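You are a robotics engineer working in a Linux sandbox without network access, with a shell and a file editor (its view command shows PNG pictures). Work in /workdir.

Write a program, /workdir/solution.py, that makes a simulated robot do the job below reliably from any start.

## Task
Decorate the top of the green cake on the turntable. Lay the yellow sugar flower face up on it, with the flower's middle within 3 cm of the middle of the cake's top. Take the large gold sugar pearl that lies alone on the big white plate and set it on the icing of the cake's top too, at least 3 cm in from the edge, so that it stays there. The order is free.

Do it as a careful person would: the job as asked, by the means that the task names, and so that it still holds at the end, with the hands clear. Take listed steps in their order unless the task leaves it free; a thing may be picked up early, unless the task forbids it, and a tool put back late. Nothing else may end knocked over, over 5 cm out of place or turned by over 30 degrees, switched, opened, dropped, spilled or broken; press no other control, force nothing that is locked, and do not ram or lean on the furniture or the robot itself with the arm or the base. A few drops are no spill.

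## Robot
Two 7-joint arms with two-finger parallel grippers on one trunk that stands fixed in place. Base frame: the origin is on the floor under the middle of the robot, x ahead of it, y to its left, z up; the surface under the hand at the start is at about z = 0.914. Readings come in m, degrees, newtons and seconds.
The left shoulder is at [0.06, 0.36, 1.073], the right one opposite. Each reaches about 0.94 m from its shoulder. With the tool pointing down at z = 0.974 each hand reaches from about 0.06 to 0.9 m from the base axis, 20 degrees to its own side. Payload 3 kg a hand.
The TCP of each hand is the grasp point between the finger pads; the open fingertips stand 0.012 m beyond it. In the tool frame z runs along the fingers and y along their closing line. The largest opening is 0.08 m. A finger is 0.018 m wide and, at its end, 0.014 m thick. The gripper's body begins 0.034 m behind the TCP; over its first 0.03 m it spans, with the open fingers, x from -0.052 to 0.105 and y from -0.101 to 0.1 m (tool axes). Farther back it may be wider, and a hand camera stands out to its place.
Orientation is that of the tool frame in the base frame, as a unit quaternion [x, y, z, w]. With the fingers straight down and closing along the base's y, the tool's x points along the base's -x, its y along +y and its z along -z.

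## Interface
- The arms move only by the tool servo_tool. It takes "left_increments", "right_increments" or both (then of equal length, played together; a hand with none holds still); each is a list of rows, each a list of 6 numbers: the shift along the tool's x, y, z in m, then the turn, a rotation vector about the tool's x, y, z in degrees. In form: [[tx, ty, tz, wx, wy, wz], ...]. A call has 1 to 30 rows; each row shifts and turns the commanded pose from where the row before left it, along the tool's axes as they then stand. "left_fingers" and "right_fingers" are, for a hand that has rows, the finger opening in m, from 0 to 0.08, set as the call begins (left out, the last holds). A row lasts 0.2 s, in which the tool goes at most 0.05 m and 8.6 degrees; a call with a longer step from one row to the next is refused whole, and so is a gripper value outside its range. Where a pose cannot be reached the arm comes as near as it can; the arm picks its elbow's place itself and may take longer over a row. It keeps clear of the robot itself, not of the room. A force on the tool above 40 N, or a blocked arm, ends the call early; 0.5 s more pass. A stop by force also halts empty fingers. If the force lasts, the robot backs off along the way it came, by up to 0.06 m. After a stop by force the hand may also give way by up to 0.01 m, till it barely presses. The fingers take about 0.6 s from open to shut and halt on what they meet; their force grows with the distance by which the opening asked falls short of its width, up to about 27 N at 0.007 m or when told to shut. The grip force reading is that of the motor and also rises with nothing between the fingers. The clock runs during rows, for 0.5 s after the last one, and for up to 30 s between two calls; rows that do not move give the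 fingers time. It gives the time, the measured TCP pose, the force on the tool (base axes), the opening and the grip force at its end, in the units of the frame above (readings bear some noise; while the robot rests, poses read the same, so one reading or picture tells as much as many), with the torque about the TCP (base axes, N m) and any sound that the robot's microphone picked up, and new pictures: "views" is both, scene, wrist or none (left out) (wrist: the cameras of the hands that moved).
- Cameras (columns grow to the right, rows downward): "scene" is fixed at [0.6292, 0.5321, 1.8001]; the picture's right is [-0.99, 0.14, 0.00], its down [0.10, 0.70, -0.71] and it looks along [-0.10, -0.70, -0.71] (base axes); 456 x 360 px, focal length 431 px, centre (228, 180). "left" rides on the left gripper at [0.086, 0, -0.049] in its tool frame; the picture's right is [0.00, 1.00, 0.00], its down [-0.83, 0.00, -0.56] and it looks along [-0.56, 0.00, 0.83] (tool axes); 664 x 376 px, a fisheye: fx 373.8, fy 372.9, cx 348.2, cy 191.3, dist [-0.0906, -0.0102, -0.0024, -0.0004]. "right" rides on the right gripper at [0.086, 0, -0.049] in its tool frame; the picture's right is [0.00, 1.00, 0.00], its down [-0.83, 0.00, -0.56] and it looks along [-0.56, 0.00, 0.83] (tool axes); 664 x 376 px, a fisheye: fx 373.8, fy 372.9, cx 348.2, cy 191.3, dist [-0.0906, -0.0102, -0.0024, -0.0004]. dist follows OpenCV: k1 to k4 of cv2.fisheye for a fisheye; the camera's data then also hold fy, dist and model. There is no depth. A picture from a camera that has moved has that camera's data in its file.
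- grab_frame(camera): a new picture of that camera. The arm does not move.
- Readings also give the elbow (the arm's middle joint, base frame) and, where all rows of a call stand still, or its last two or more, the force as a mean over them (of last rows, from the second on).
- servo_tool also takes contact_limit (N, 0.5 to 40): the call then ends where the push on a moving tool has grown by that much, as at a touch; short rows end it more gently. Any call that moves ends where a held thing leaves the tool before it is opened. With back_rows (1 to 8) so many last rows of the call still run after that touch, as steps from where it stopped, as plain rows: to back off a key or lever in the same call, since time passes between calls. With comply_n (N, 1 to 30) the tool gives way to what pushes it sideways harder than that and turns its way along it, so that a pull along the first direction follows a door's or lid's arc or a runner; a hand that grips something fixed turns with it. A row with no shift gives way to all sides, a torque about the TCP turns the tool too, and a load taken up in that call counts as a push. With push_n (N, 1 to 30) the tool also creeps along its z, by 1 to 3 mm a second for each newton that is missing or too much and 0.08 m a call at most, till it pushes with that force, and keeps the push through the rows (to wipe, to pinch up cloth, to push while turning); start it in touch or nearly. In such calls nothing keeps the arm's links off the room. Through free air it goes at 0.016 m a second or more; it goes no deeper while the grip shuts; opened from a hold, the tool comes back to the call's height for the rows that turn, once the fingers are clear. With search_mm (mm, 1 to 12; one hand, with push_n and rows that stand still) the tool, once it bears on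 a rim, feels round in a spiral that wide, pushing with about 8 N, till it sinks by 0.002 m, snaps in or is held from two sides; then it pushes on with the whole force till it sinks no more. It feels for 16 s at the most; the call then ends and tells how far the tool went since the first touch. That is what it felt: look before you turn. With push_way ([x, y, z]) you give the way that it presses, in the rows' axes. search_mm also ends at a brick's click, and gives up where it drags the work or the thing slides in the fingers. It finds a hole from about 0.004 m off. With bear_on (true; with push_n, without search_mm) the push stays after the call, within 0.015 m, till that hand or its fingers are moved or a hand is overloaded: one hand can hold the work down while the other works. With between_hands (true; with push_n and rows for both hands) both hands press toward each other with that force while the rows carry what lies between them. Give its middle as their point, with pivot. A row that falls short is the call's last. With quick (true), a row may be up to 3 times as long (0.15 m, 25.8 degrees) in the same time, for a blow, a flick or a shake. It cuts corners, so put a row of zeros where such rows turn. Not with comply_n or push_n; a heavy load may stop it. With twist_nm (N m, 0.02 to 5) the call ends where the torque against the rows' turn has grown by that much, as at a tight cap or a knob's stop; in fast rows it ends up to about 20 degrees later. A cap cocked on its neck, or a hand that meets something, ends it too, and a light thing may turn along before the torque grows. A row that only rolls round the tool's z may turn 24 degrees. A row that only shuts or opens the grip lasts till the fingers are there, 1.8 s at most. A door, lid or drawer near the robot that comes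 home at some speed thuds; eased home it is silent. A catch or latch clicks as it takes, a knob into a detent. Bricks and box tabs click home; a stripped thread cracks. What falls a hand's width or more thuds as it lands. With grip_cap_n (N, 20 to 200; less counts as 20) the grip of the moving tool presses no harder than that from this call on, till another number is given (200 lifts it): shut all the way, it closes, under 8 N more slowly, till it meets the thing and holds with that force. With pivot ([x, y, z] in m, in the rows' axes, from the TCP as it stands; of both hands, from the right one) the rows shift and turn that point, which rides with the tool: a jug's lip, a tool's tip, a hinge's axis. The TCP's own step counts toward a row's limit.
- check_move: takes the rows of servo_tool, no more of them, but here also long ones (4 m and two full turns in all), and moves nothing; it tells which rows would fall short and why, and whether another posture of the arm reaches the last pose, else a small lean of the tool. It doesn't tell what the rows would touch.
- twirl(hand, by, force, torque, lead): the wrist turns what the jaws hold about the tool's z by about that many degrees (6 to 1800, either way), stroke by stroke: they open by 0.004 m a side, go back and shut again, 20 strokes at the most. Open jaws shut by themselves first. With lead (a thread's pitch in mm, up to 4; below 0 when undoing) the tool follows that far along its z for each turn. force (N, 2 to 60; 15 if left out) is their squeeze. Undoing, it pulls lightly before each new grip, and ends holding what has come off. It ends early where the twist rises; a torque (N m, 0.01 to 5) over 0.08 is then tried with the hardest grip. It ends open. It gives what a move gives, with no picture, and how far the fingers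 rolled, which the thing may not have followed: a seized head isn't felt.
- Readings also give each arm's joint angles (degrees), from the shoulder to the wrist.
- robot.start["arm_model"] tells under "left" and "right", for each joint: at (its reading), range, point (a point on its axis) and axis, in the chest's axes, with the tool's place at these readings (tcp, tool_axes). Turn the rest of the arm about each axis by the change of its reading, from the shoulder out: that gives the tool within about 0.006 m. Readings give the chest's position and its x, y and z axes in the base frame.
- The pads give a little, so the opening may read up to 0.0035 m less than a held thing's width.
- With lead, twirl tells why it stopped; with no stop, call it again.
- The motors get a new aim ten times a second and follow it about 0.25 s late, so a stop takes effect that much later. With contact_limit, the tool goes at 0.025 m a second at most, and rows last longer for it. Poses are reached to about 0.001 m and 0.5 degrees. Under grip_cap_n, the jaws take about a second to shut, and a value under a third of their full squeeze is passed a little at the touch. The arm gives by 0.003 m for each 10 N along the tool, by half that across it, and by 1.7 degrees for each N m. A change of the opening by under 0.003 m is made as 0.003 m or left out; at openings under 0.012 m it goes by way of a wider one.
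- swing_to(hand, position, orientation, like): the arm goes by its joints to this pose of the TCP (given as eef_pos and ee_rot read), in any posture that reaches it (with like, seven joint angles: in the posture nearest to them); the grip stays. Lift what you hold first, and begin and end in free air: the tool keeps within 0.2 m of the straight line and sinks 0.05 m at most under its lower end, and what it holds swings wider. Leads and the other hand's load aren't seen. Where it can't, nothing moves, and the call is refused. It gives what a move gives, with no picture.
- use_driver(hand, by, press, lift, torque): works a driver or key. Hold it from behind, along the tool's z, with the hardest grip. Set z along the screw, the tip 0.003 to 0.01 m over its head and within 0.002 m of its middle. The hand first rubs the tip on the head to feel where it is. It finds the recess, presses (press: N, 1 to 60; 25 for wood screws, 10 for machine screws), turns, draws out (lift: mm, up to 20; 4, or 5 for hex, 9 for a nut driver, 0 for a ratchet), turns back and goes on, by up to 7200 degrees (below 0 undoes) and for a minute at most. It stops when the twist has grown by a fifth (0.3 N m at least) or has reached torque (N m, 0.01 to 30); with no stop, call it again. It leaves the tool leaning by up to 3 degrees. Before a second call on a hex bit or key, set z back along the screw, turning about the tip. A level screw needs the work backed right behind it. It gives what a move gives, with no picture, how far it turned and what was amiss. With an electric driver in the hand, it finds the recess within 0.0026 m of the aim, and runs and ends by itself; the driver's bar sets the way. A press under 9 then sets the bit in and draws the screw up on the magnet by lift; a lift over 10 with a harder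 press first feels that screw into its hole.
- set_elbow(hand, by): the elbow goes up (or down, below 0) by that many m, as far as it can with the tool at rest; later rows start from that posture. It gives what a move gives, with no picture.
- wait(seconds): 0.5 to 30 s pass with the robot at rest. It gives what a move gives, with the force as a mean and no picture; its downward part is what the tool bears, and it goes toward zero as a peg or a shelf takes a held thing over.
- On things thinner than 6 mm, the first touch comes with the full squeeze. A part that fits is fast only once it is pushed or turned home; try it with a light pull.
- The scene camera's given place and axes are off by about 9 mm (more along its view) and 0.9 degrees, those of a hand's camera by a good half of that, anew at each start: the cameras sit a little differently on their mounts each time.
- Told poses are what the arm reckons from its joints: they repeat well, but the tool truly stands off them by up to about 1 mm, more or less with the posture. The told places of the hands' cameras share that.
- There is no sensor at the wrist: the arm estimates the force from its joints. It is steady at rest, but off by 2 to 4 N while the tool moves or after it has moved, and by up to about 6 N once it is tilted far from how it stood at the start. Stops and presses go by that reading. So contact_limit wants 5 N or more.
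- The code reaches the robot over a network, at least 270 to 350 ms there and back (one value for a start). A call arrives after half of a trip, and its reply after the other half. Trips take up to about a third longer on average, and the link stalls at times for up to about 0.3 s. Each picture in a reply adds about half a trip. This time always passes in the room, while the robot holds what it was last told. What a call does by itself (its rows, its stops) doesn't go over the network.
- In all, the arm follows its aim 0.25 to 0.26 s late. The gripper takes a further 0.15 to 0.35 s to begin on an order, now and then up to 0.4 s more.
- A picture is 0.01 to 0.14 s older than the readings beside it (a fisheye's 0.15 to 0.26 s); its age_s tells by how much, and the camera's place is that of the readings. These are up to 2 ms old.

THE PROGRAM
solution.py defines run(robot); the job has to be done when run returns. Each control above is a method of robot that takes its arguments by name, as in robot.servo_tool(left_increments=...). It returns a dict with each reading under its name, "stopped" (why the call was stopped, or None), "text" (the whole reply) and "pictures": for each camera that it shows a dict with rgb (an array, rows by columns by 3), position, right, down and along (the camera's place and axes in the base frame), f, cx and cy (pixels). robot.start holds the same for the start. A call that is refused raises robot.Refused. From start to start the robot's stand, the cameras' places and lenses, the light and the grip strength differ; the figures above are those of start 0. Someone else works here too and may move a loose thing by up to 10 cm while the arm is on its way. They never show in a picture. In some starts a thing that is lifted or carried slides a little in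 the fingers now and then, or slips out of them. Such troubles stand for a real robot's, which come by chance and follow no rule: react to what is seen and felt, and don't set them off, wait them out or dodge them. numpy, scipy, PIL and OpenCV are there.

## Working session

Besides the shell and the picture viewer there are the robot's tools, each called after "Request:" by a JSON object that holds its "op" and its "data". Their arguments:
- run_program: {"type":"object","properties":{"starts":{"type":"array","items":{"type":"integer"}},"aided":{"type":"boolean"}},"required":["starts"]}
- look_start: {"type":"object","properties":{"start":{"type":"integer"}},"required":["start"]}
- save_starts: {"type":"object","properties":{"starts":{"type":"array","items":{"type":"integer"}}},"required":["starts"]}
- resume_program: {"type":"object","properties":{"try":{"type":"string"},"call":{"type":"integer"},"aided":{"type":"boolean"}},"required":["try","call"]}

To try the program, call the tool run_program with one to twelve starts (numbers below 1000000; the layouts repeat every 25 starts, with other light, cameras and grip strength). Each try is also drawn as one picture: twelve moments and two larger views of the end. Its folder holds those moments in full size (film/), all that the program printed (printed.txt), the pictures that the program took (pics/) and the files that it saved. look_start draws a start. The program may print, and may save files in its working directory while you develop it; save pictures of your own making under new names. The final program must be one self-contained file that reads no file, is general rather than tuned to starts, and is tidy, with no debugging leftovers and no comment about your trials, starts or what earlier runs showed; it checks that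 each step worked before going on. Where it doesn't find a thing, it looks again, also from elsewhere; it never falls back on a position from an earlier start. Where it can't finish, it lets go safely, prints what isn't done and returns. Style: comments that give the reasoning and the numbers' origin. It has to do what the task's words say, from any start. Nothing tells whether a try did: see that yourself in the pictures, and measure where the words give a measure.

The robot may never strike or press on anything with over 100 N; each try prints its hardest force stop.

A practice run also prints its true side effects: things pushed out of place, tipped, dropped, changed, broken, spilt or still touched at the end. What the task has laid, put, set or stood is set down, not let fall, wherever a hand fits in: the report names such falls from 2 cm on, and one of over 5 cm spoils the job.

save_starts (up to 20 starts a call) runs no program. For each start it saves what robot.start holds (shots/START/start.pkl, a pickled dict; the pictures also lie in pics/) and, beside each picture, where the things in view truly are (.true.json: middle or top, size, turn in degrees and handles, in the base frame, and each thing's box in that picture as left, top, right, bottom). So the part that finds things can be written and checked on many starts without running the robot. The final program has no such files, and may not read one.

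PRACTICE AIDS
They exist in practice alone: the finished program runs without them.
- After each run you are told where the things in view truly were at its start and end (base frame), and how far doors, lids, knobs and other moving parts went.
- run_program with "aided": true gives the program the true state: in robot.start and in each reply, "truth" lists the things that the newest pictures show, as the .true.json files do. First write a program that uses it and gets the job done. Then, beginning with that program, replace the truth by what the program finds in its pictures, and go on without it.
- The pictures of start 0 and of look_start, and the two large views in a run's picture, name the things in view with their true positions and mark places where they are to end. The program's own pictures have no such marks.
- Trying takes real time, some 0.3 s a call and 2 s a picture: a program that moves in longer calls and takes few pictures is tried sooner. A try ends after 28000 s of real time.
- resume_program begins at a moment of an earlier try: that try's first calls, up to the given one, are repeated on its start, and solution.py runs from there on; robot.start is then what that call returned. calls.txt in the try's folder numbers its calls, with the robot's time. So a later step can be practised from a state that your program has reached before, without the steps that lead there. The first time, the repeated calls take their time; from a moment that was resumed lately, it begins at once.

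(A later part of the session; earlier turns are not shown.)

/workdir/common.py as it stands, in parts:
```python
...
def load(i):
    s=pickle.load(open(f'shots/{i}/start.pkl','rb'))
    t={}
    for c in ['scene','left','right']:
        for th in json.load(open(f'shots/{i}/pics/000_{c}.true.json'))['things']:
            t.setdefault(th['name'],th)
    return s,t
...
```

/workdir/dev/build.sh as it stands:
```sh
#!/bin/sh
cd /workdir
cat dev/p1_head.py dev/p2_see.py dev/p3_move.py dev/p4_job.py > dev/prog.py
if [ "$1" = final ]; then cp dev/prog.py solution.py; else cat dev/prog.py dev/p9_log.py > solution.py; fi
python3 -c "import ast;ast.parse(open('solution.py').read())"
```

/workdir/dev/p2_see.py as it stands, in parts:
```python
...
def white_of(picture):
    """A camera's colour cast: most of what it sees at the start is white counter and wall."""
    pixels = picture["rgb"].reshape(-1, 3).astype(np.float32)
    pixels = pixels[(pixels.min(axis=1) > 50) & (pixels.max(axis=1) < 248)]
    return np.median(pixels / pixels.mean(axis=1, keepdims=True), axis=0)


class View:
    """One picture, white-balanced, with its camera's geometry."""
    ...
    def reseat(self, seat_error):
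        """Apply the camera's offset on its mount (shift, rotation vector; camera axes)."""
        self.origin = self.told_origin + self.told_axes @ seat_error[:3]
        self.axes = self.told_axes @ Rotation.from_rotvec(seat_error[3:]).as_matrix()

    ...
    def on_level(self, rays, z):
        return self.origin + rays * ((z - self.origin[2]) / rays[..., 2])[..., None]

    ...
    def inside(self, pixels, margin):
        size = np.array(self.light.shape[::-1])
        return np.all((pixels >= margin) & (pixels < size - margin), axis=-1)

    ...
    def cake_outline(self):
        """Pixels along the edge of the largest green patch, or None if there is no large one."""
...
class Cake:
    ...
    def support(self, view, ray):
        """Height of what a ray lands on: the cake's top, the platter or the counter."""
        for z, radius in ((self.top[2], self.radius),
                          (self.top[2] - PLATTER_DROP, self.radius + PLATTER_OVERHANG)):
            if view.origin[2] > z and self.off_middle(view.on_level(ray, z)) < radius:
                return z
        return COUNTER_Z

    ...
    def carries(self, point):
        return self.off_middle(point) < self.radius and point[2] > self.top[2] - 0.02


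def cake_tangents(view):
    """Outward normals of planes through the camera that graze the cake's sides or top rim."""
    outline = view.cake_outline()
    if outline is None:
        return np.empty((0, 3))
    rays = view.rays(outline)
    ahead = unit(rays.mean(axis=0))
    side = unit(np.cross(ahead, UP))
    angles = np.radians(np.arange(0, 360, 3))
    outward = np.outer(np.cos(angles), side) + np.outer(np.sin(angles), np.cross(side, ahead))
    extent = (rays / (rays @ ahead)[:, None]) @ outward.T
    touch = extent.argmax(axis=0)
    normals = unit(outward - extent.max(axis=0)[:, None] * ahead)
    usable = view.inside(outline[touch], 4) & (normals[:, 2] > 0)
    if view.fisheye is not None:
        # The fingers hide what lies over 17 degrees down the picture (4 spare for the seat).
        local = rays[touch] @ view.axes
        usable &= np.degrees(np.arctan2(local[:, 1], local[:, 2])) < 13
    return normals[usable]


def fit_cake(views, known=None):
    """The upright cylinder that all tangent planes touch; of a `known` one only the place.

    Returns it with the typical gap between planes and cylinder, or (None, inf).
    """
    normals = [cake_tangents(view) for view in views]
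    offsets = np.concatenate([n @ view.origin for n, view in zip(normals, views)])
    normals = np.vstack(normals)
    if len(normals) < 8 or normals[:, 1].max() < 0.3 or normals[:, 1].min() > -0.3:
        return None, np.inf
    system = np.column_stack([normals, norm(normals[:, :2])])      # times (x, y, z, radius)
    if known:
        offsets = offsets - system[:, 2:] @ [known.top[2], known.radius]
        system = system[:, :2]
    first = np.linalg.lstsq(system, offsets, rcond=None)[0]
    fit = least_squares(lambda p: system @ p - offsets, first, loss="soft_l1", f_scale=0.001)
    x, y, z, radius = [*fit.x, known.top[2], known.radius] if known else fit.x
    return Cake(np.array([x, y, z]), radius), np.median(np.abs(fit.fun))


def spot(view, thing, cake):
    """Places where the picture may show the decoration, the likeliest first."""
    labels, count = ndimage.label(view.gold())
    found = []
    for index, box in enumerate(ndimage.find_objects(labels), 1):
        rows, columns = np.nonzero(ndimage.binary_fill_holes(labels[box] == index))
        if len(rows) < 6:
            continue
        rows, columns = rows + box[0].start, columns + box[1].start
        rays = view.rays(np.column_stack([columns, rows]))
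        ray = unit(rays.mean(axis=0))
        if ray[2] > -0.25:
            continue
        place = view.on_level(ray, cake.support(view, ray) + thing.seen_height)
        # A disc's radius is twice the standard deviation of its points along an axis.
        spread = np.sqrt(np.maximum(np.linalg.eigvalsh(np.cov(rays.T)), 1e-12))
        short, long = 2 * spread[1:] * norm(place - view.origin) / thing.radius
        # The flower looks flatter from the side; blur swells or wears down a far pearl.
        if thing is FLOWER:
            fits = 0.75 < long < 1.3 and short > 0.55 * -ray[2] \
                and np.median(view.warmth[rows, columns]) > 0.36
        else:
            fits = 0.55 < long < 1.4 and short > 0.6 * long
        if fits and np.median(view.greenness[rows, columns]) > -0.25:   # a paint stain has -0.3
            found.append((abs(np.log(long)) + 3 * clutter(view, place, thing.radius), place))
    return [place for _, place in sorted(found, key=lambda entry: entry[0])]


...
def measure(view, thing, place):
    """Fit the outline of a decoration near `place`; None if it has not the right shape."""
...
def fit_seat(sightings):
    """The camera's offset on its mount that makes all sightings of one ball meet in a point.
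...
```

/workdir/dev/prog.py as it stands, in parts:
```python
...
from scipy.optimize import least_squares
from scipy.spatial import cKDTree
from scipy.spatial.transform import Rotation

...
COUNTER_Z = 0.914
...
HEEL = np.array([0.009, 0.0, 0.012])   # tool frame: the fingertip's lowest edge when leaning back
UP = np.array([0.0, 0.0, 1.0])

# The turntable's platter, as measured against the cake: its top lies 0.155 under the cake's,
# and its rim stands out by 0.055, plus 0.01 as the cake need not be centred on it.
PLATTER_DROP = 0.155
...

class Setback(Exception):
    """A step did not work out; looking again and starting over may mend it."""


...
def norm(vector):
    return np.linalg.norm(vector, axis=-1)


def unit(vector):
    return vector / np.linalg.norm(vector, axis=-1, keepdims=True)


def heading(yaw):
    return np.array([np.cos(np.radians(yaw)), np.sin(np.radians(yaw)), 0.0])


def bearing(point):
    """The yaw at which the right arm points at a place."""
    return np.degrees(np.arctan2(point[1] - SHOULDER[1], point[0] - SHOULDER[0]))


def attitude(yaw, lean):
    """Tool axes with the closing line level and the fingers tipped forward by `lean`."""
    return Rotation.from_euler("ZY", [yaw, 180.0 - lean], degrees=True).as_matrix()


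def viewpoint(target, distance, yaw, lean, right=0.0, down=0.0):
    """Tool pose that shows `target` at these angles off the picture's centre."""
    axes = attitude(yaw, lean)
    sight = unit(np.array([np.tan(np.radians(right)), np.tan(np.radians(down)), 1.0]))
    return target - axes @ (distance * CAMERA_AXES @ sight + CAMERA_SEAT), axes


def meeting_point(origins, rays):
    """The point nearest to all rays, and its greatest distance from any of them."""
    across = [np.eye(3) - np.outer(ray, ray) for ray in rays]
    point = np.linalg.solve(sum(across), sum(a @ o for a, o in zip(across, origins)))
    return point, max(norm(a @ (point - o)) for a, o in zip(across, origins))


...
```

```bash
cd /workdir; python3 - <<'E'
s=open('dev/p1_head.py').read()
a=s.index("# The turntable's platter");b=s.index("class Setback")
s=s[:a]+'''# The cake's surroundings, measured in pictures against the middle of its top.
PLATTER_TOP = -0.154       # the turntable's platter
PLATTER_OVERHANG = 0.058   # beyond the cake's side; the cake is not quite centred on it
CUPBOARD_FRONT = -0.016    # along x: the wall cupboard's doors reach past the cake's middle
CUPBOARD_BOTTOM = 0.187
HANDLES_FRONT = -0.06      # its handles stand out farther, ...
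HANDLES_BOTTOM = 0.205
HANDLES_SIDE = -0.13       # ... from this far to the right of the cake's middle on


@dataclass(frozen=True)
class Decoration:
    name: str
    radius: float
    height: float
    seen_height: float   # of its visible outline, over what it lies on
    touch_width: float   # the finger reading at which the pads begin to touch it
    pick_lean: float
    place_lean: float


# Sizes as measured. At the place leans the wrist clears the cupboard by about 0.025. The pick
# leans come as near to them as keeps the hand's camera over a plate's rim (0.02 high), so that
# the flower arrives almost level.
FLOWER = Decoration("flower", 0.016, 0.008, 0.006, 0.031, 20.0, 27.0)
PEARL = Decoration("pearl", 0.007, 0.014, 0.007, 0.015, 14.0, 19.0)


'''+s[b:]
s=s.replace("from scipy.spatial import cKDTree\n","")
open('dev/p1_head.py','w').write(s)

s=open('dev/p2_see.py').read()
s=s.replace("(self.top[2] - PLATTER_DROP,","(self.top[2] + PLATTER_TOP,")
a=s.index("def cake_tangents");b=s.index("def spot")
s=s[:a]+'''def cake_tangents(view):
    """Outward normals of planes through a hand's camera that graze the cake's sides or top rim."""
    outline = view.cake_outline()
    if outline is None:
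        return np.empty((0, 3))
    rays = view.rays(outline)
    # The fingers hide what lies over 17 degrees down the picture; 3 are spare for the mount.
    local = rays @ view.axes
    down = np.degrees(np.arctan2(local[:, 1], local[:, 2]))
    framed = view.inside(outline, 4)

    # Seen from the camera's level, upright planes are the left and right bounds of the outline.
    ahead = unit(rays.mean(axis=0) * [1, 1, 0])
    side = np.cross(ahead, UP)
    angles = np.radians(np.linspace(0, 180, 61))
    outward = np.outer(np.cos(angles), side) + np.outer(np.sin(angles), UP)
    extent = (rays / (rays @ ahead)[:, None]) @ outward.T
    touch = extent.argmax(axis=0)
    usable = framed[touch] & (down[touch] < 14)
    usable[[0, -1]] = framed[touch[[0, -1]]]   # any bit of an upright side will do for these
    return unit(outward - extent.max(axis=0)[:, None] * ahead)[usable]


def fit_cake(views, known=None):
    """The upright cylinder that all tangent planes touch; of a `known` one only the place.

    Returns None if the pictures do not show enough of the cake, or nothing of that shape.
    """
    normals = [cake_tangents(view) for view in views]
    offsets = np.concatenate([n @ view.origin for n, view in zip(normals, views)])
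    normals = np.vstack(normals)
    system = np.column_stack([normals, norm(normals[:, :2])])      # times (x, y, z, radius)
    if known:
        offsets = offsets - system[:, 2:] @ [known.top[2], known.radius]
        system = system[:, :2]
    if len(system) < system.shape[1] or np.linalg.svd(system, compute_uv=False)[-1] < 0.25:
        return None
    fit = least_squares(lambda p: system @ p - offsets,
                        np.linalg.lstsq(system, offsets, rcond=None)[0],
                        loss="soft_l1", f_scale=0.001)
    if np.median(np.abs(fit.fun)) > 0.002:
        return None
    x, y, z, radius = [*fit.x, known.top[2], known.radius] if known else fit.x
    return Cake(np.array([x, y, z]), radius)


'''+s[b:]
open('dev/p2_see.py','w').write(s)
E
cat > dev/p3_move.py <<'E'
# ---------------------------------------------------------------- moving

def hand_points():
    """Points on the hand and wrist (tool frame), from the description and a side view."""
    def box(xs, ys, zs):
        spans = [np.linspace(a, b, int((b - a) / 0.015) + 2) for a, b in (xs, ys, zs)]
        return np.stack(np.meshgrid(*spans), axis=-1).reshape(-1, 3)

    wrist = [0.046 * heading(a) - z * UP for a in range(0, 360, 20)
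             for z in np.linspace(0.1, 0.29, 12)]
    return np.vstack([
        box((-0.009, 0.009), (-0.04, 0.04), (-0.034, 0.012)),     # fingers, opened for a pick
        box((-0.028, 0.028), (-0.102, 0.102), (-0.1, -0.036)),    # body
        box((-0.052, -0.03), (-0.04, 0.04), (-0.078, -0.04)),     # box on its front
        box((-0.04, 0.04), (-0.092, -0.04), (-0.155, -0.1)),      # bulge of the last link
        [[x, y, z] for y in (-0.012, 0.012)                       # corners of the camera
         for x, z in ((0.095, -0.044), (0.106, -0.064), (0.072, -0.058), (0.086, -0.079))],
        wrist])


HAND = hand_points()


def outside(*excesses):
    """Distance from a block, given by how far a point exceeds each of its bounds."""
    excesses = np.stack(excesses, axis=-1)
    return norm(np.maximum(excesses, 0)) + np.minimum(excesses.max(axis=-1), 0)


def clearance(cake, position, axes, skip_fingers=False):
    """The hand's least distance from the cake, the turntable and the wall cupboard."""
    points = (HAND[HAND[:, 2] < -0.035] if skip_fingers else HAND) @ axes.T + position
    x, y, z = (points - cake.top).T
    beyond = np.hypot(x, y) - cake.radius
    return min(outside(beyond, z).min(),
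               outside(beyond - PLATTER_OVERHANG, z - PLATTER_TOP, PLATTER_TOP - 0.025 - z).min(),
               outside(CUPBOARD_FRONT - x, CUPBOARD_BOTTOM - z).min(),
               outside(HANDLES_FRONT - x, HANDLES_BOTTOM - z, y - HANDLES_SIDE).min())


def between(start, end, share):
    """The pose a share of the straight way from one pose to another."""
    turn = Rotation.from_matrix(start[1].T @ end[1]).as_rotvec()
    return (start[0] + share * (end[0] - start[0]),
            start[1] @ Rotation.from_rotvec(share * turn).as_matrix())


class Arm:
    """Straight moves of one hand, and its latest readings."""

    def __init__(self, robot, side):
        self.robot, self.side = robot, side
        self.reply = robot.start
        self.load = None     # the decoration in the fingers

    def read(self, name):
        return self.reply[f"{self.side}_{name}"]

    @property
    def position(self):
        return np.array(self.read("eef_pos"))

    @property
    def axes(self):
        return Rotation.from_quat(self.read("ee_rot")).as_matrix()

    def _rows(self, position, axes, shares):
        """Rows that go these shares of the way from the present pose to the given one."""
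        turn = Rotation.from_matrix(self.axes.T @ axes).as_rotvec()
        shift = self.axes.T @ (position - self.position)
        done = np.cumsum(shares) - shares
        return [np.r_[Rotation.from_rotvec(-turn * before).apply(shift * share),
                      np.degrees(turn) * share].tolist() for before, share in zip(done, shares)]

    def _play(self, rows, opening=None, **options):
        options[f"{self.side}_increments"] = rows
        if opening is not None:
            options[f"{self.side}_fingers"] = float(opening)
        self.reply = self.robot.servo_tool(**options)
        # Fingers that hold nothing read about 0.1 N.
        if self.load and self.read("grasp_force") < 1.0:
            name, self.load = self.load.name, None
            raise Setback(f"the {name} slipped out of the fingers")

    def reaches(self, position, axes):
        rows = self._rows(position, axes, np.full(8, 1 / 8))
        reply = self.robot.check_move(**{f"{self.side}_increments": rows})
        return f"{self.side} hand would fall short" not in reply

    def move(self, position, axes=None, speed=0.22, opening=None, **options):
        """Go straight to a pose, at most `speed` m and 40 degrees a second, easing in and out."""
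        axes = self.axes if axes is None else axes
        angle = np.degrees(Rotation.from_matrix(self.axes.T @ axes).magnitude())
        seconds = max(norm(position - self.position) / speed, angle / 40)
        count = max(int(np.ceil(seconds / 0.2)), 1)
        shares = np.ones(count) if count < 3 else np.r_[0.5, np.ones(count - 1), 0.5]
        rows = self._rows(position, axes, shares / shares.sum())
        for first in range(0, len(rows), 30):
            self._play(rows[first:first + 30], opening, **options)
            if self.reply["stopped"]:
                raise Setback(f"a move was stopped: {self.reply['stopped']}")
        if norm(position - self.position) > 0.01:
            raise Setback("the arm fell short of a pose")

    def nudge(self, rise, opening=None):
        """A tiny step up or down, then rest. Returns the upward force, steady only at rest."""
        self._play([[*(self.axes.T @ UP * rise).tolist(), 0, 0, 0], [0] * 6], opening)
        return self.read("ft_force")[2]

    def pinch(self, thing):
        """Close just far enough to hold the thing; False if it is not between the fingers.

        Sugar petals break at about 16 N, under the least force cap. The squeeze grows by 2 N for
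        each mm that the opening falls short, so steps of 3 mm (the least) end at 4 to 10 N.
        """
        for opening in thing.touch_width - 0.003 * np.arange(3):
            self._play([[0] * 6], opening)
            if self.read("grasp_force") > 4.0:
                self.load = thing
                return True
        return False

    def release(self, opening, rise=0.0):
        self.load = None
        self.nudge(rise, opening)
        self._play([[0] * 6], opening)


E
cat > dev/p4_job.py <<'E'
# ---------------------------------------------------------------- the job

class Decorator:
    def __init__(self, robot):
        self.robot = robot
        self.arm = Arm(robot, "right")
        self.whites = {name: white_of(p) for name, p in robot.start["pictures"].items()}
        self.seat_error = np.zeros(6)
        self.cake = None
        self.last_seen = {}  # decoration -> where it was last seen, or lost

    # Getting about

    def go(self, position, axes, **options):
        """Travel to a pose: straight if that is clear, else by way of the room before the cake."""
        def drawn_back(pose):
            x, y, z = pose[0]
            return np.array([min(x, self.cake.top[0] - 0.27), y, max(z, COUNTER_Z + 0.09)]), pose[1]

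        start, end = (self.arm.position, self.arm.axes), (position, axes)
        wanted = min(0.025, *(clearance(self.cake, *pose) - 0.003 for pose in (start, end)))
        for stops in ([], [drawn_back(start)], [drawn_back(end)],
                      [drawn_back(start), drawn_back(end)]):
            route = [start, *stops, end]
            if all(clearance(self.cake, *between(a, b, share)) > wanted
                   for a, b in zip(route, route[1:]) for share in np.linspace(0, 1, 25)):
                for pose in route[1:]:
                    self.arm.move(*pose, speed=0.15 if self.arm.load else 0.22, **options)
                return
        raise Setback("there is no clear way past the cake")

    def look(self, camera="right"):
        picture = self.robot.grab_frame(camera=camera)["pictures"][camera]
        return View(picture, self.whites[camera], self.seat_error if camera == "right" else None)

    def look_at(self, target, distance, yaw, lean, right=0.0, down=0.0):
        """A picture from this viewpoint, or from the nearest to it that has room for the hand."""
        for farther in (0.0, 0.04, 0.08, 0.15):
            for turn, tip in ((0, 0), (0, 12), (-25, 0), (-25, 12), (-45, 12), (25, 12), (-25, 25)):
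                pose = viewpoint(target, distance + farther, yaw + turn, lean + tip, right, down)
                if clearance(self.cake, *pose) > 0.025:
                    self.go(*pose)
                    return self.look()
        raise Setback("there is no room for a look")

    def view_cake(self):
        return self.look_at(self.cake.top, 0.27, 0, 22)

    # Finding things

    def guess_cake(self, views):
        """A first idea of the cake, good to 0.03, from where the cameras see most green."""
        seen = [(view.origin, unit(view.rays(outline).mean(axis=0))) for view in views
                if (outline := view.cake_outline()) is not None]
        if len(seen) < 2:
            return None
        middle, _ = meeting_point(*zip(*seen))
        return Cake(middle + 0.09 * UP, 0.1)

    def cake_views(self):
        return [self.look_at(self.cake.top, 0.29, 0, 48, 0, 5), self.view_cake()]

    def sight(self, view, thing, expected, within):
        """The decoration's outline, if the picture shows it that near to the expected place."""
        for place in spot(view, thing, self.cake):
            if norm((place - expected)[:2]) < within + 0.015:
                if abs(place[2] - expected[2]) < 0.02:
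                    place = view.on_level(unit(place - view.origin), expected[2])
                sighting = measure(view, thing, place)
                if sighting:
                    self.last_seen[thing] = sighting.place
                    return sighting
        return None

    def search_places(self, thing):
        """Where to look closely: the last known place, then what wider views suggest."""
        if thing in self.last_seen:
            yield self.last_seen[thing]
        for y in (0.05, -0.3, 0.25):
            view = self.look_at(np.array([0.55, y, COUNTER_Z]), 0.42, 0, 0, 0, -5)
            yield from spot(view, thing, self.cake)[:2]
        yield from spot(self.view_cake(), thing, self.cake)[:2]
        for camera in ("left", "scene"):
            yield from spot(self.look(camera), thing, self.cake)[:1]

    def find(self, thing):
        """A sighting of the decoration from close by."""
        for place in self.search_places(thing):
            for _ in range(2):
                view = self.view_cake() if self.cake.carries(place) \
                    else self.look_at(place, 0.2, bearing(place), 0)
                sighting = self.sight(view, thing, place, 0.15)
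                if sighting is None:
                    break
                if norm(sighting.place - place) < 0.04 or self.cake.carries(sighting.place):
                    return sighting
                place = sighting.place
        raise Setback(f"the {thing.name} is not to be seen")

    def calibrate(self):
        """Find how the camera sits on the hand; a ball's middle is the same from all sides."""
        sightings = [self.find(PEARL)]
        place = sightings[0].place
        for distance, turn, lean, right, down in ((0.15, 45, 18, -25, 0), (0.14, 0, -10, 0, -15),
                                                  (0.15, -55, 18, 25, 0), (0.22, -20, 28, 0, -15)):
            view = self.look_at(place, distance, bearing(place) + turn, lean, right, down)
            sightings.append(self.sight(view, PEARL, place, 0.03))
            if sightings[-1] is None:
                raise Setback("the pearl is no longer where it was")
        seat_error, self.last_seen[PEARL], miss = fit_seat(sightings)
        print("seat", seat_error[:3] * 1000, np.degrees(seat_error[3:]), self.last_seen[PEARL], miss)
        if miss > 0.001:
            raise Setback("the views of the pearl do not agree")
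        self.seat_error = seat_error

    # Picking and placing

    def grasp_pose(self, thing, place, yaw, lean):
        """The fingertips' lowest edge 1.3 mm over the ground and 6 mm short of the middle."""
        axes = attitude(yaw, lean)
        heel = place - 0.006 * heading(yaw) + (0.0013 - thing.seen_height) * UP
        return heel - axes @ HEEL, axes

    def choose_grasp(self, thing, sighting):
        """Yaw and lean for the pick: as usual as leaves the hand room on its way in and out."""
        on_cake = self.cake.carries(sighting.place)
        usual_yaw = 0.0 if on_cake else bearing(sighting.place) - 10
        usual_lean = thing.place_lean if on_cake else thing.pick_lean
        if thing is FLOWER:   # one petal against one pad and two against the other cannot twist
            nearest = (sighting.petal_yaw - 90 - usual_yaw + 18) % 36 - 18
            turns = nearest + 36 * np.arange(-2, 3)
        else:
            turns = 15 * np.arange(-5, 6)
        options = []
        for turn in turns:
            for tip in (0, -7, 6, 15, 25):
                yaw, lean = usual_yaw + turn, usual_lean + tip
                position, axes = self.grasp_pose(thing, sighting.place, yaw, lean)
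                room = min(clearance(self.cake, position - back * axes[:, 2], axes, on_cake)
                           for back in (0.0, 0.02, 0.04) + (() if on_cake else (0.07,)))
                if room > 0.005 and (HAND @ axes[2]).min() + position[2] > COUNTER_Z:
                    cost = abs(turn) / 30 + abs(tip) / 5 + max(0.02 - room, 0) / 0.002
                    options.append((cost, yaw, lean))
        for _, yaw, lean in sorted(options)[:6]:
            if self.arm.reaches(*self.grasp_pose(thing, sighting.place, yaw, lean)):
                return yaw, lean
        raise Setback(f"the hand cannot get at the {thing.name}")

    def pick(self, thing):
        """Take the decoration up. Returns the middle of its underside in the tool frame."""
        far = self.find(thing)
        yaw, lean = self.choose_grasp(thing, far)
        position, axes = self.grasp_pose(thing, far.place, yaw, lean)
        self.go(position - 0.04 * axes[:, 2], axes, opening=thing.touch_width + 0.02)
        near = self.sight(self.look(), thing, far.place, 0.01)
        if near is None:
            raise Setback(f"the {thing.name} is no longer where it was")
        place, miss = meeting_point([far.view.origin, near.view.origin], [far.ray, near.ray])
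        print(thing.name, "far", far.place, round(far.radius, 4), round(far.petal_yaw), "near", near.place, round(near.radius, 4), round(near.petal_yaw), "tri", place, round(miss, 4), "yaw", round(yaw), lean)
        if thing is FLOWER:
            place = far.place
        position, axes = self.grasp_pose(thing, place, yaw, lean)
        self.arm.move(position - 0.008 * axes[:, 2], axes, speed=0.05)
        self.arm.move(position, axes, speed=0.015, contact_limit=5)
        if not self.arm.pinch(thing):
            raise Setback(f"the fingers missed the {thing.name}")
        foot = self.arm.axes.T @ (place - thing.seen_height * UP - self.arm.position)
        self.look()
        self.arm.move(position - 0.07 * axes[:, 2], axes, speed=0.08)
        return foot

    def put(self, thing, foot):
        axes = attitude(0, thing.place_lean)
        self.go(self.cake.top + [-0.2, 0, 0.04], axes)
        print("recheck", fit_cake([self.look()], self.cake))
        target = self.cake.top + ([-0.013, 0, 0] if thing is FLOWER else [-0.048, -0.018, 0])
        position = target - axes @ foot
        print("room", clearance(self.cake, position + 0.018 * UP, axes, True))
        self.arm.move(position + 0.018 * UP, axes, speed=0.08)
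        self.look()
        self.arm.move(position + 0.008 * UP, axes, speed=0.015, contact_limit=5)
        forces = [self.arm.nudge(-0.0008)]
        while self.arm.position[2] > position[2] - 0.004 and len(forces) < 20:
            forces.append(self.arm.nudge(-0.0008))
            if forces[-1] - min(forces[-4:]) > 1.5:
                break
        print("touch", thing.name, round(1000 * (self.arm.position[2] - position[2]), 1), forces)
        self.arm.release(thing.touch_width + 0.012, rise=0.001)
        self.arm.move(self.arm.position - 0.022 * axes[:, 2], axes, speed=0.04)
        sighting = self.sight(self.view_cake(), thing, target + thing.seen_height * UP, 0.08)
        print("placed", sighting and (sighting.place, sighting.radius))

    def attempt(self, step):
        for _ in range(4):
            try:
                return step()
            except Setback as setback:
                print("SETBACK", setback, self.arm.reply["stopped"], self.arm.position)
                self.look(); self.look("scene")
                self.arm.release(0.05)
                if self.arm.position[2] < COUNTER_Z + 0.08:
                    self.arm.move(self.arm.position - 0.04 * self.arm.axes[:, 2])

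    def decorate(self):
        views = [View(p, self.whites[name]) for name, p in self.robot.start["pictures"].items()]
        self.cake = self.guess_cake(views)
        for thing in (FLOWER, PEARL):
            places = [p for view in views if view.fisheye is not None for p in spot(view, thing, self.cake)[:1]]
            if places:
                self.last_seen[thing] = places[0]
        Arm(self.robot, "left").move(np.array([0.33, 0.47, 1.36]), attitude(-20, 0))
        views = self.cake_views()
        self.cake = fit_cake(views)
        print("cake", self.cake)
        self.attempt(self.calibrate)
        for view in views:
            view.reseat(self.seat_error)
        self.cake = fit_cake(views)
        print("cake", self.cake)
        for thing in (FLOWER, PEARL):
            self.attempt(lambda: self.put(thing, self.pick(thing)))


def run(robot):
    Decorator(robot).decorate()
E
dev/build.sh; cat > /tmp/m.py <<'E'
import sys,pickle; sys.path.insert(0,'dev')
from prog import *
np.set_printoptions(precision=4,suppress=True)
L=pickle.load(open('runs/005_start2/log.pkl','rb'))
w=white_of(L[0][2]);se=np.r_[np.array([0.1134,-2.5477,-1.8012])/1000,np.radians([-0.1477,-0.0541,0.4401])]
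V=lambda k:View(L[k][2],w,se)
for ks in ([6,7],[8,9],[7,9]): print(ks,[len(cake_tangents(V(k))) for k in ks],fit_cake([V(k) for k in ks]))
c=fit_cake([V(8),V(9)])
for k in (20,28): print(len(cake_tangents(V(k))),fit_cake([V(k)],c))
for a in ((0.29,0,48,0,5),(0.27,0,22)): print(clearance(c,*viewpoint(c.top,*a)),viewpoint(c.top,*a)[0]-c.top)
print(clearance(c,c.top+[-0.014,0,0.035],attitude(0,27)),clearance(c,c.top+[-0.05,-0.018,0.035],attitude(0,19)),len(HAND))
E
python3 - < /tmp/m.py
```

```text
[6, 7] [61, 61] Cake(top=array([ 0.8361, -0.0953,  1.1932]), radius=np.float64(0.10131808223688657))
[8, 9] [61, 61] Cake(top=array([ 0.8341, -0.0951,  1.1944]), radius=np.float64(0.10080747415969347))
[7, 9] [61, 61] Cake(top=array([ 0.8362, -0.0952,  1.1932]), radius=np.float64(0.10160310804702025))
2 Cake(top=array([ 0.8277, -0.0952,  1.1944]), radius=np.float64(0.10080747415969347))
2 Cake(top=array([ 0.8282, -0.0952,  1.1944]), radius=np.float64(0.10080747415969347))
0.09145296635412502 [-0.1957  0.      0.0458]
0.06491792918199914 [-0.126   0.      0.1374]
0.02022200721208356 0.02072366370269374 1038
```

```bash
cd /workdir; ls; ls runs; cat dev/build.sh; cat dev/p1_head.py dev/p2_see.py
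```

```text
common.py
dev
pics
runs
shots
solution.py
start0
003_start0
004_start0
005_start2
006_start2
#!/bin/sh
cd /workdir
cat dev/p1_head.py dev/p2_see.py dev/p3_move.py dev/p4_job.py > dev/prog.py
if [ "$1" = final ]; then cp dev/prog.py solution.py; else cat dev/prog.py dev/p9_log.py > solution.py; fi
python3 -c "import ast;ast.parse(open('solution.py').read())"
"""Lay the yellow sugar flower and the large gold pearl on top of the green cake.

The right hand does the work, guided by its own camera; the left one stands aside.
1. The camera's seat on the hand is calibrated from several views of the pearl.
2. The cake's middle, radius and height are fitted to its outline.
3. Each decoration is found, pinched, carried in under the wall cupboard with the hand leaning
   back, lowered until the icing is felt, let go, and then measured where it lies.
Lengths are in m and angles in degrees, in the base frame unless a comment says otherwise.
"""
from dataclasses import dataclass

import cv2
import numpy as np
from scipy import ndimage
from scipy.optimize import least_squares
from scipy.spatial.transform import Rotation

# From the robot's description.
COUNTER_Z = 0.914
SHOULDER = np.array([0.06, -0.36, 1.073])
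CAMERA_SEAT = np.array([0.086, 0.0, -0.049])                     # tool frame
CAMERA_AXES = Rotation.from_euler("y", -34.1, degrees=True).as_matrix() @ np.array(
    [[0.0, -1.0, 0.0], [1.0, 0.0, 0.0], [0.0, 0.0, 1.0]])         # columns: right, down, along
HEEL = np.array([0.009, 0.0, 0.012])   # tool frame: the fingertip's lowest edge when leaning back
UP = np.array([0.0, 0.0, 1.0])

# The cake's surroundings, measured in pictures against the middle of its top.
PLATTER_TOP = -0.154       # the turntable's platter
PLATTER_OVERHANG = 0.058   # beyond the cake's side; the cake is not quite centred on it
CUPBOARD_FRONT = -0.016    # along x: the wall cupboard's doors reach past the cake's middle
CUPBOARD_BOTTOM = 0.187
HANDLES_FRONT = -0.06      # its handles stand out farther, ...
HANDLES_BOTTOM = 0.205
HANDLES_SIDE = -0.13       # ... from this far to the right of the cake's middle on


@dataclass(frozen=True)
class Decoration:
    name: str
    radius: float
    height: float
    seen_height: float   # of its visible outline, over what it lies on
    touch_width: float   # the finger reading at which the pads begin to touch it
    pick_lean: float
    place_lean: float


# Sizes as measured. At the place leans the wrist clears the cupboard by about 0.025. The pick
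# leans come as near to them as keeps the hand's camera over a plate's rim (0.02 high), so that
# the flower arrives almost level.
FLOWER = Decoration("flower", 0.016, 0.008, 0.006, 0.031, 20.0, 27.0)
PEARL = Decoration("pearl", 0.007, 0.014, 0.007, 0.015, 14.0, 19.0)


class Setback(Exception):
    """A step did not work out; looking again and starting over may mend it."""


class CannotFinish(Exception):
    """There is no point in another attempt."""


def norm(vector):
    return np.linalg.norm(vector, axis=-1)


def unit(vector):
    return vector / np.linalg.norm(vector, axis=-1, keepdims=True)


def heading(yaw):
    return np.array([np.cos(np.radians(yaw)), np.sin(np.radians(yaw)), 0.0])


def bearing(point):
    """The yaw at which the right arm points at a place."""
    return np.degrees(np.arctan2(point[1] - SHOULDER[1], point[0] - SHOULDER[0]))


def attitude(yaw, lean):
    """Tool axes with the closing line level and the fingers tipped forward by `lean`."""
    return Rotation.from_euler("ZY", [yaw, 180.0 - lean], degrees=True).as_matrix()


def viewpoint(target, distance, yaw, lean, right=0.0, down=0.0):
    """Tool pose that shows `target` at these angles off the picture's centre."""
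    axes = attitude(yaw, lean)
    sight = unit(np.array([np.tan(np.radians(right)), np.tan(np.radians(down)), 1.0]))
    return target - axes @ (distance * CAMERA_AXES @ sight + CAMERA_SEAT), axes


def meeting_point(origins, rays):
    """The point nearest to all rays, and its greatest distance from any of them."""
    across = [np.eye(3) - np.outer(ray, ray) for ray in rays]
    point = np.linalg.solve(sum(across), sum(a @ o for a, o in zip(across, origins)))
    return point, max(norm(a @ (point - o)) for a, o in zip(across, origins))


# ---------------------------------------------------------------- seeing

def white_of(picture):
    """A camera's colour cast: most of what it sees at the start is white counter and wall."""
    pixels = picture["rgb"].reshape(-1, 3).astype(np.float32)
    pixels = pixels[(pixels.min(axis=1) > 50) & (pixels.max(axis=1) < 248)]
    return np.median(pixels / pixels.mean(axis=1, keepdims=True), axis=0)


class View:
    """One picture, white-balanced, with its camera's geometry."""

    def __init__(self, picture, white, seat_error=None):
        self.centre = np.array([picture["cx"], picture["cy"]])
        self.focal = np.array([picture["f"], picture.get("fy", picture["f"])])
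        self.fisheye = picture["dist"] if picture.get("model") == "fisheye" else None
        self.told_origin = np.array(picture["position"], float)
        self.told_axes = np.column_stack([picture[k] for k in ("right", "down", "along")])
        self.reseat(np.zeros(6) if seat_error is None else seat_error)
        rgb = cv2.GaussianBlur(picture["rgb"].astype(np.float32) / white, (0, 0), 0.7)
        red, green, blue = cv2.split(rgb)
        # Colour ratios do not change with shade; the 12 keeps the grain of dark pixels out.
        # Flower and pearl: warmth about 0.5, greenness -0.15. Icing: 0.3 and +0.18. White: 0, 0.
        self.light = (red + green) / 2
        self.warmth = (self.light - blue) / (self.light + 12)
        self.greenness = (green - red) / (green + 12)

    def reseat(self, seat_error):
        """Apply the camera's offset on its mount (shift, rotation vector; camera axes)."""
        self.origin = self.told_origin + self.told_axes @ seat_error[:3]
        self.axes = self.told_axes @ Rotation.from_rotvec(seat_error[3:]).as_matrix()

    def _bent(self, angle):
        return angle * np.polyval([*self.fisheye[::-1], 1.0], angle ** 2)

    def pixels(self, points):
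        local = (points - self.origin) @ self.axes
        off_axis = np.maximum(norm(local[..., :2]), 1e-9)
        angle = np.minimum(np.arctan2(off_axis, local[..., 2]), 1.4)
        radius = np.tan(angle) if self.fisheye is None else self._bent(angle)
        return self.centre + self.focal * local[..., :2] * (radius / off_axis)[..., None]

    def rays(self, pixels):
        flat = (pixels - self.centre) / self.focal
        radius = np.maximum(norm(flat), 1e-9)
        angles = np.linspace(0.0, 1.4, 500)
        angle = np.interp(radius, np.tan(angles) if self.fisheye is None else self._bent(angles),
                          angles)
        sideways = flat * (np.sin(angle) / radius)[..., None]
        return np.concatenate([sideways, np.cos(angle)[..., None]], axis=-1) @ self.axes.T

    def on_level(self, rays, z):
        return self.origin + rays * ((z - self.origin[2]) / rays[..., 2])[..., None]

    def sample(self, image, points):
        """The image's values at a grid of points in space; NaN outside the picture."""
        return cv2.remap(image, self.pixels(points).astype(np.float32), None, cv2.INTER_LINEAR,
                         borderValue=np.nan)

    def inside(self, pixels, margin):
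        size = np.array(self.light.shape[::-1])
        return np.all((pixels >= margin) & (pixels < size - margin), axis=-1)

    def gold(self):
        """Yellow or gold, as against icing (greener) and orange paint or pink (redder)."""
        return (self.warmth > 0.17) & (self.greenness > -0.45) & (self.greenness < 0.06)

    def cake_outline(self):
        """Pixels along the edge of the largest green patch, or None if there is no large one."""
        green = ((self.greenness > 0.07) & (self.warmth > 0.1)).astype(np.uint8)
        green = cv2.morphologyEx(green, cv2.MORPH_OPEN, np.ones((5, 5), np.uint8))
        contours, _ = cv2.findContours(green, cv2.RETR_EXTERNAL, cv2.CHAIN_APPROX_NONE)
        largest = max(contours, key=cv2.contourArea, default=None)
        if largest is None or cv2.contourArea(largest) < 1500:   # 0.2 wide at 2 m; no sponge is
            return None
        return largest[:, 0].astype(float)


@dataclass
class Cake:
    top: np.ndarray      # the middle of its top
    radius: float

    def support(self, view, ray):
        """Height of what a ray lands on: the cake's top, the platter or the counter."""
        for z, radius in ((self.top[2], self.radius),
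                          (self.top[2] + PLATTER_TOP, self.radius + PLATTER_OVERHANG)):
            if view.origin[2] > z and self.off_middle(view.on_level(ray, z)) < radius:
                return z
        return COUNTER_Z

    def off_middle(self, point):
        return norm(point[..., :2] - self.top[:2])

    def carries(self, point):
        return self.off_middle(point) < self.radius and point[2] > self.top[2] - 0.02


def cake_tangents(view):
    """Outward normals of planes through a hand's camera that graze the cake's sides or top rim."""
    outline = view.cake_outline()
    if outline is None:
        return np.empty((0, 3))
    rays = view.rays(outline)
    # The fingers hide what lies over 17 degrees down the picture; 3 are spare for the mount.
    local = rays @ view.axes
    down = np.degrees(np.arctan2(local[:, 1], local[:, 2]))
    framed = view.inside(outline, 4)

    # Seen from the camera's level, upright planes are the left and right bounds of the outline.
    ahead = unit(rays.mean(axis=0) * [1, 1, 0])
    side = np.cross(ahead, UP)
    angles = np.radians(np.linspace(0, 180, 61))
    outward = np.outer(np.cos(angles), side) + np.outer(np.sin(angles), UP)
    extent = (rays / (rays @ ahead)[:, None]) @ outward.T
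    touch = extent.argmax(axis=0)
    usable = framed[touch] & (down[touch] < 14)
    usable[[0, -1]] = framed[touch[[0, -1]]]   # any bit of an upright side will do for these
    return unit(outward - extent.max(axis=0)[:, None] * ahead)[usable]


def fit_cake(views, known=None):
    """The upright cylinder that all tangent planes touch; of a `known` one only the place.

    Returns None if the pictures do not show enough of the cake, or nothing of that shape.
    """
    normals = [cake_tangents(view) for view in views]
    offsets = np.concatenate([n @ view.origin for n, view in zip(normals, views)])
    normals = np.vstack(normals)
    system = np.column_stack([normals, norm(normals[:, :2])])      # times (x, y, z, radius)
    if known:
        offsets = offsets - system[:, 2:] @ [known.top[2], known.radius]
        system = system[:, :2]
    if len(system) < system.shape[1] or np.linalg.svd(system, compute_uv=False)[-1] < 0.25:
        return None
    fit = least_squares(lambda p: system @ p - offsets,
                        np.linalg.lstsq(system, offsets, rcond=None)[0],
                        loss="soft_l1", f_scale=0.001)
    if np.median(np.abs(fit.fun)) > 0.002:
        return None
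    x, y, z, radius = [*fit.x, known.top[2], known.radius] if known else fit.x
    return Cake(np.array([x, y, z]), radius)


def spot(view, thing, cake):
    """Places where the picture may show the decoration, the likeliest first."""
    labels, count = ndimage.label(view.gold())
    found = []
    for index, box in enumerate(ndimage.find_objects(labels), 1):
        rows, columns = np.nonzero(ndimage.binary_fill_holes(labels[box] == index))
        if len(rows) < 6:
            continue
        rows, columns = rows + box[0].start, columns + box[1].start
        rays = view.rays(np.column_stack([columns, rows]))
        ray = unit(rays.mean(axis=0))
        if ray[2] > -0.25:
            continue
        place = view.on_level(ray, cake.support(view, ray) + thing.seen_height)
        # A disc's radius is twice the standard deviation of its points along an axis.
        spread = np.sqrt(np.maximum(np.linalg.eigvalsh(np.cov(rays.T)), 1e-12))
        short, long = 2 * spread[1:] * norm(place - view.origin) / thing.radius
        # The flower looks flatter from the side; blur swells or wears down a far pearl.
        if thing is FLOWER:
            fits = 0.75 < long < 1.3 and short > 0.55 * -ray[2] \
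                and np.median(view.warmth[rows, columns]) > 0.36
        else:
            fits = 0.55 < long < 1.4 and short > 0.6 * long
        if fits and np.median(view.greenness[rows, columns]) > -0.25:   # a paint stain has -0.3
            found.append((abs(np.log(long)) + 3 * clutter(view, place, thing.radius), place))
    return [place for _, place in sorted(found, key=lambda entry: entry[0])]


def polar_grid(centre, first, second, radii, count=90):
    angles = np.linspace(0, 2 * np.pi, count, endpoint=False)
    spokes = np.outer(np.cos(angles), first) + np.outer(np.sin(angles), second)
    return angles, centre + spokes[:, None, :] * radii[None, :, None]


def clutter(view, place, radius):
    """The share of the directions round a thing in which something else lies within 0.03."""
    _, ring = polar_grid(place, heading(0), heading(90), np.linspace(0.007, 0.03, 8) + radius, 36)
    light, warmth = np.log(view.sample(view.light, ring) + 12), view.sample(view.warmth, ring)
    seen = ~np.isnan(light).any(axis=1)
    if seen.sum() < 12:
        return 1.0
    light, warmth = light[seen], warmth[seen]
    # Shadows fade by under 12 % in one such step of 3 mm; the edges of things are sharper.
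    return np.mean((np.abs(warmth - np.median(warmth)) > 0.1).any(axis=1)
                   | (np.abs(np.diff(light, axis=1)) > 0.12).any(axis=1))


def edge_radii(view, grid, radii):
    """Along each spoke of a polar grid, the last place that differs in colour from the ground."""
    colour = np.dstack([view.sample(view.warmth, grid), view.sample(view.greenness, grid)])
    if np.isnan(colour[:, :len(radii) * 3 // 4]).any():
        return None
    contrast = np.nan_to_num(norm(colour - np.nanmedian(colour[:, -6:], axis=(0, 1))))
    level = max(np.median(contrast[:, :len(radii) // 3]) / 2, 0.08)
    patches, _ = ndimage.label(contrast > level)
    joined = np.isin(patches, patches[:, :len(radii) // 4]) & (patches > 0)
    last = np.minimum(len(radii) - 1 - joined[:, ::-1].argmax(axis=1), len(radii) - 2)
    inner, outer = (contrast[np.arange(len(last)), last + step] for step in (0, 1))
    share = np.clip((inner - level) / np.maximum(inner - outer, 1e-6), 0, 1)
    return radii[last] + share * (radii[1] - radii[0])


@dataclass
class Sighting:
    view: View
    place: np.ndarray        # on the line of sight, at the assumed height
    radius: float            # as it looks at that distance
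    petal_yaw: float = 0.0   # the direction of one of the flower's five petals

    @property
    def ray(self):
        return unit(self.place - self.view.origin)


def measure(view, thing, place):
    """Fit the outline of a decoration near `place`; None if it has not the right shape."""
    radii = np.linspace(0.0, 1.8 * thing.radius, 48)
    for _ in range(3):
        if thing is FLOWER:          # its outline lies level, a ball's faces the camera
            first, second = heading(0), heading(90)
        else:
            first = unit(np.cross(place - view.origin, view.axes[:, 1]))
            second = unit(np.cross(place - view.origin, first))
        angles, grid = polar_grid(place, first, second, radii)
        edge = edge_radii(view, grid, radii)
        if edge is None:
            return None
        waves = np.column_stack([np.ones_like(angles)] + [
            wave(order * angles) for order in ((1, 5) if thing is FLOWER else (1,))
            for wave in (np.cos, np.sin)])
        fit = least_squares(lambda p: (waves @ p - edge) / thing.radius,
                            np.linalg.lstsq(waves, edge, rcond=None)[0],
                            loss="cauchy", f_scale=0.06, x_scale=0.001)
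        middle = place + fit.x[1] * first + fit.x[2] * second
        place = view.on_level(unit(middle - view.origin), place[2])
    if np.median(np.abs(fit.fun)) > 0.1 or not 0.7 < fit.x[0] / thing.radius < 1.25:
        return None
    petal_yaw = np.degrees(np.arctan2(fit.x[4], fit.x[3])) / 5 if thing is FLOWER else 0.0
    return Sighting(view, place, fit.x[0], petal_yaw)


def fit_seat(sightings):
    """The camera's offset on its mount that makes all sightings of one ball meet in a point.

    Returns the offset, the point and the greatest distance of a line of sight from it.
    """
    local = [s.ray @ s.view.axes for s in sightings]

    def misses(values):
        turn = Rotation.from_rotvec(values[3:6])
        return np.array([
            np.cross((values[6:] - s.view.told_origin) @ s.view.told_axes - values[:3],
                     turn.apply(ray)) for s, ray in zip(sightings, local)])

    # A line of sight is good to about 0.3 mm; the mount to 5 mm and 0.5 degrees, as described.
    usual = np.array([0.005] * 3 + [np.radians(0.5)] * 3)
    fit = least_squares(lambda v: np.r_[misses(v).ravel() / 0.0003, v[:6] / usual],
                        np.r_[np.zeros(6), sightings[0].place], x_scale=0.005)
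    return fit.x[:6], fit.x[6:], norm(misses(fit.x)).max()
```

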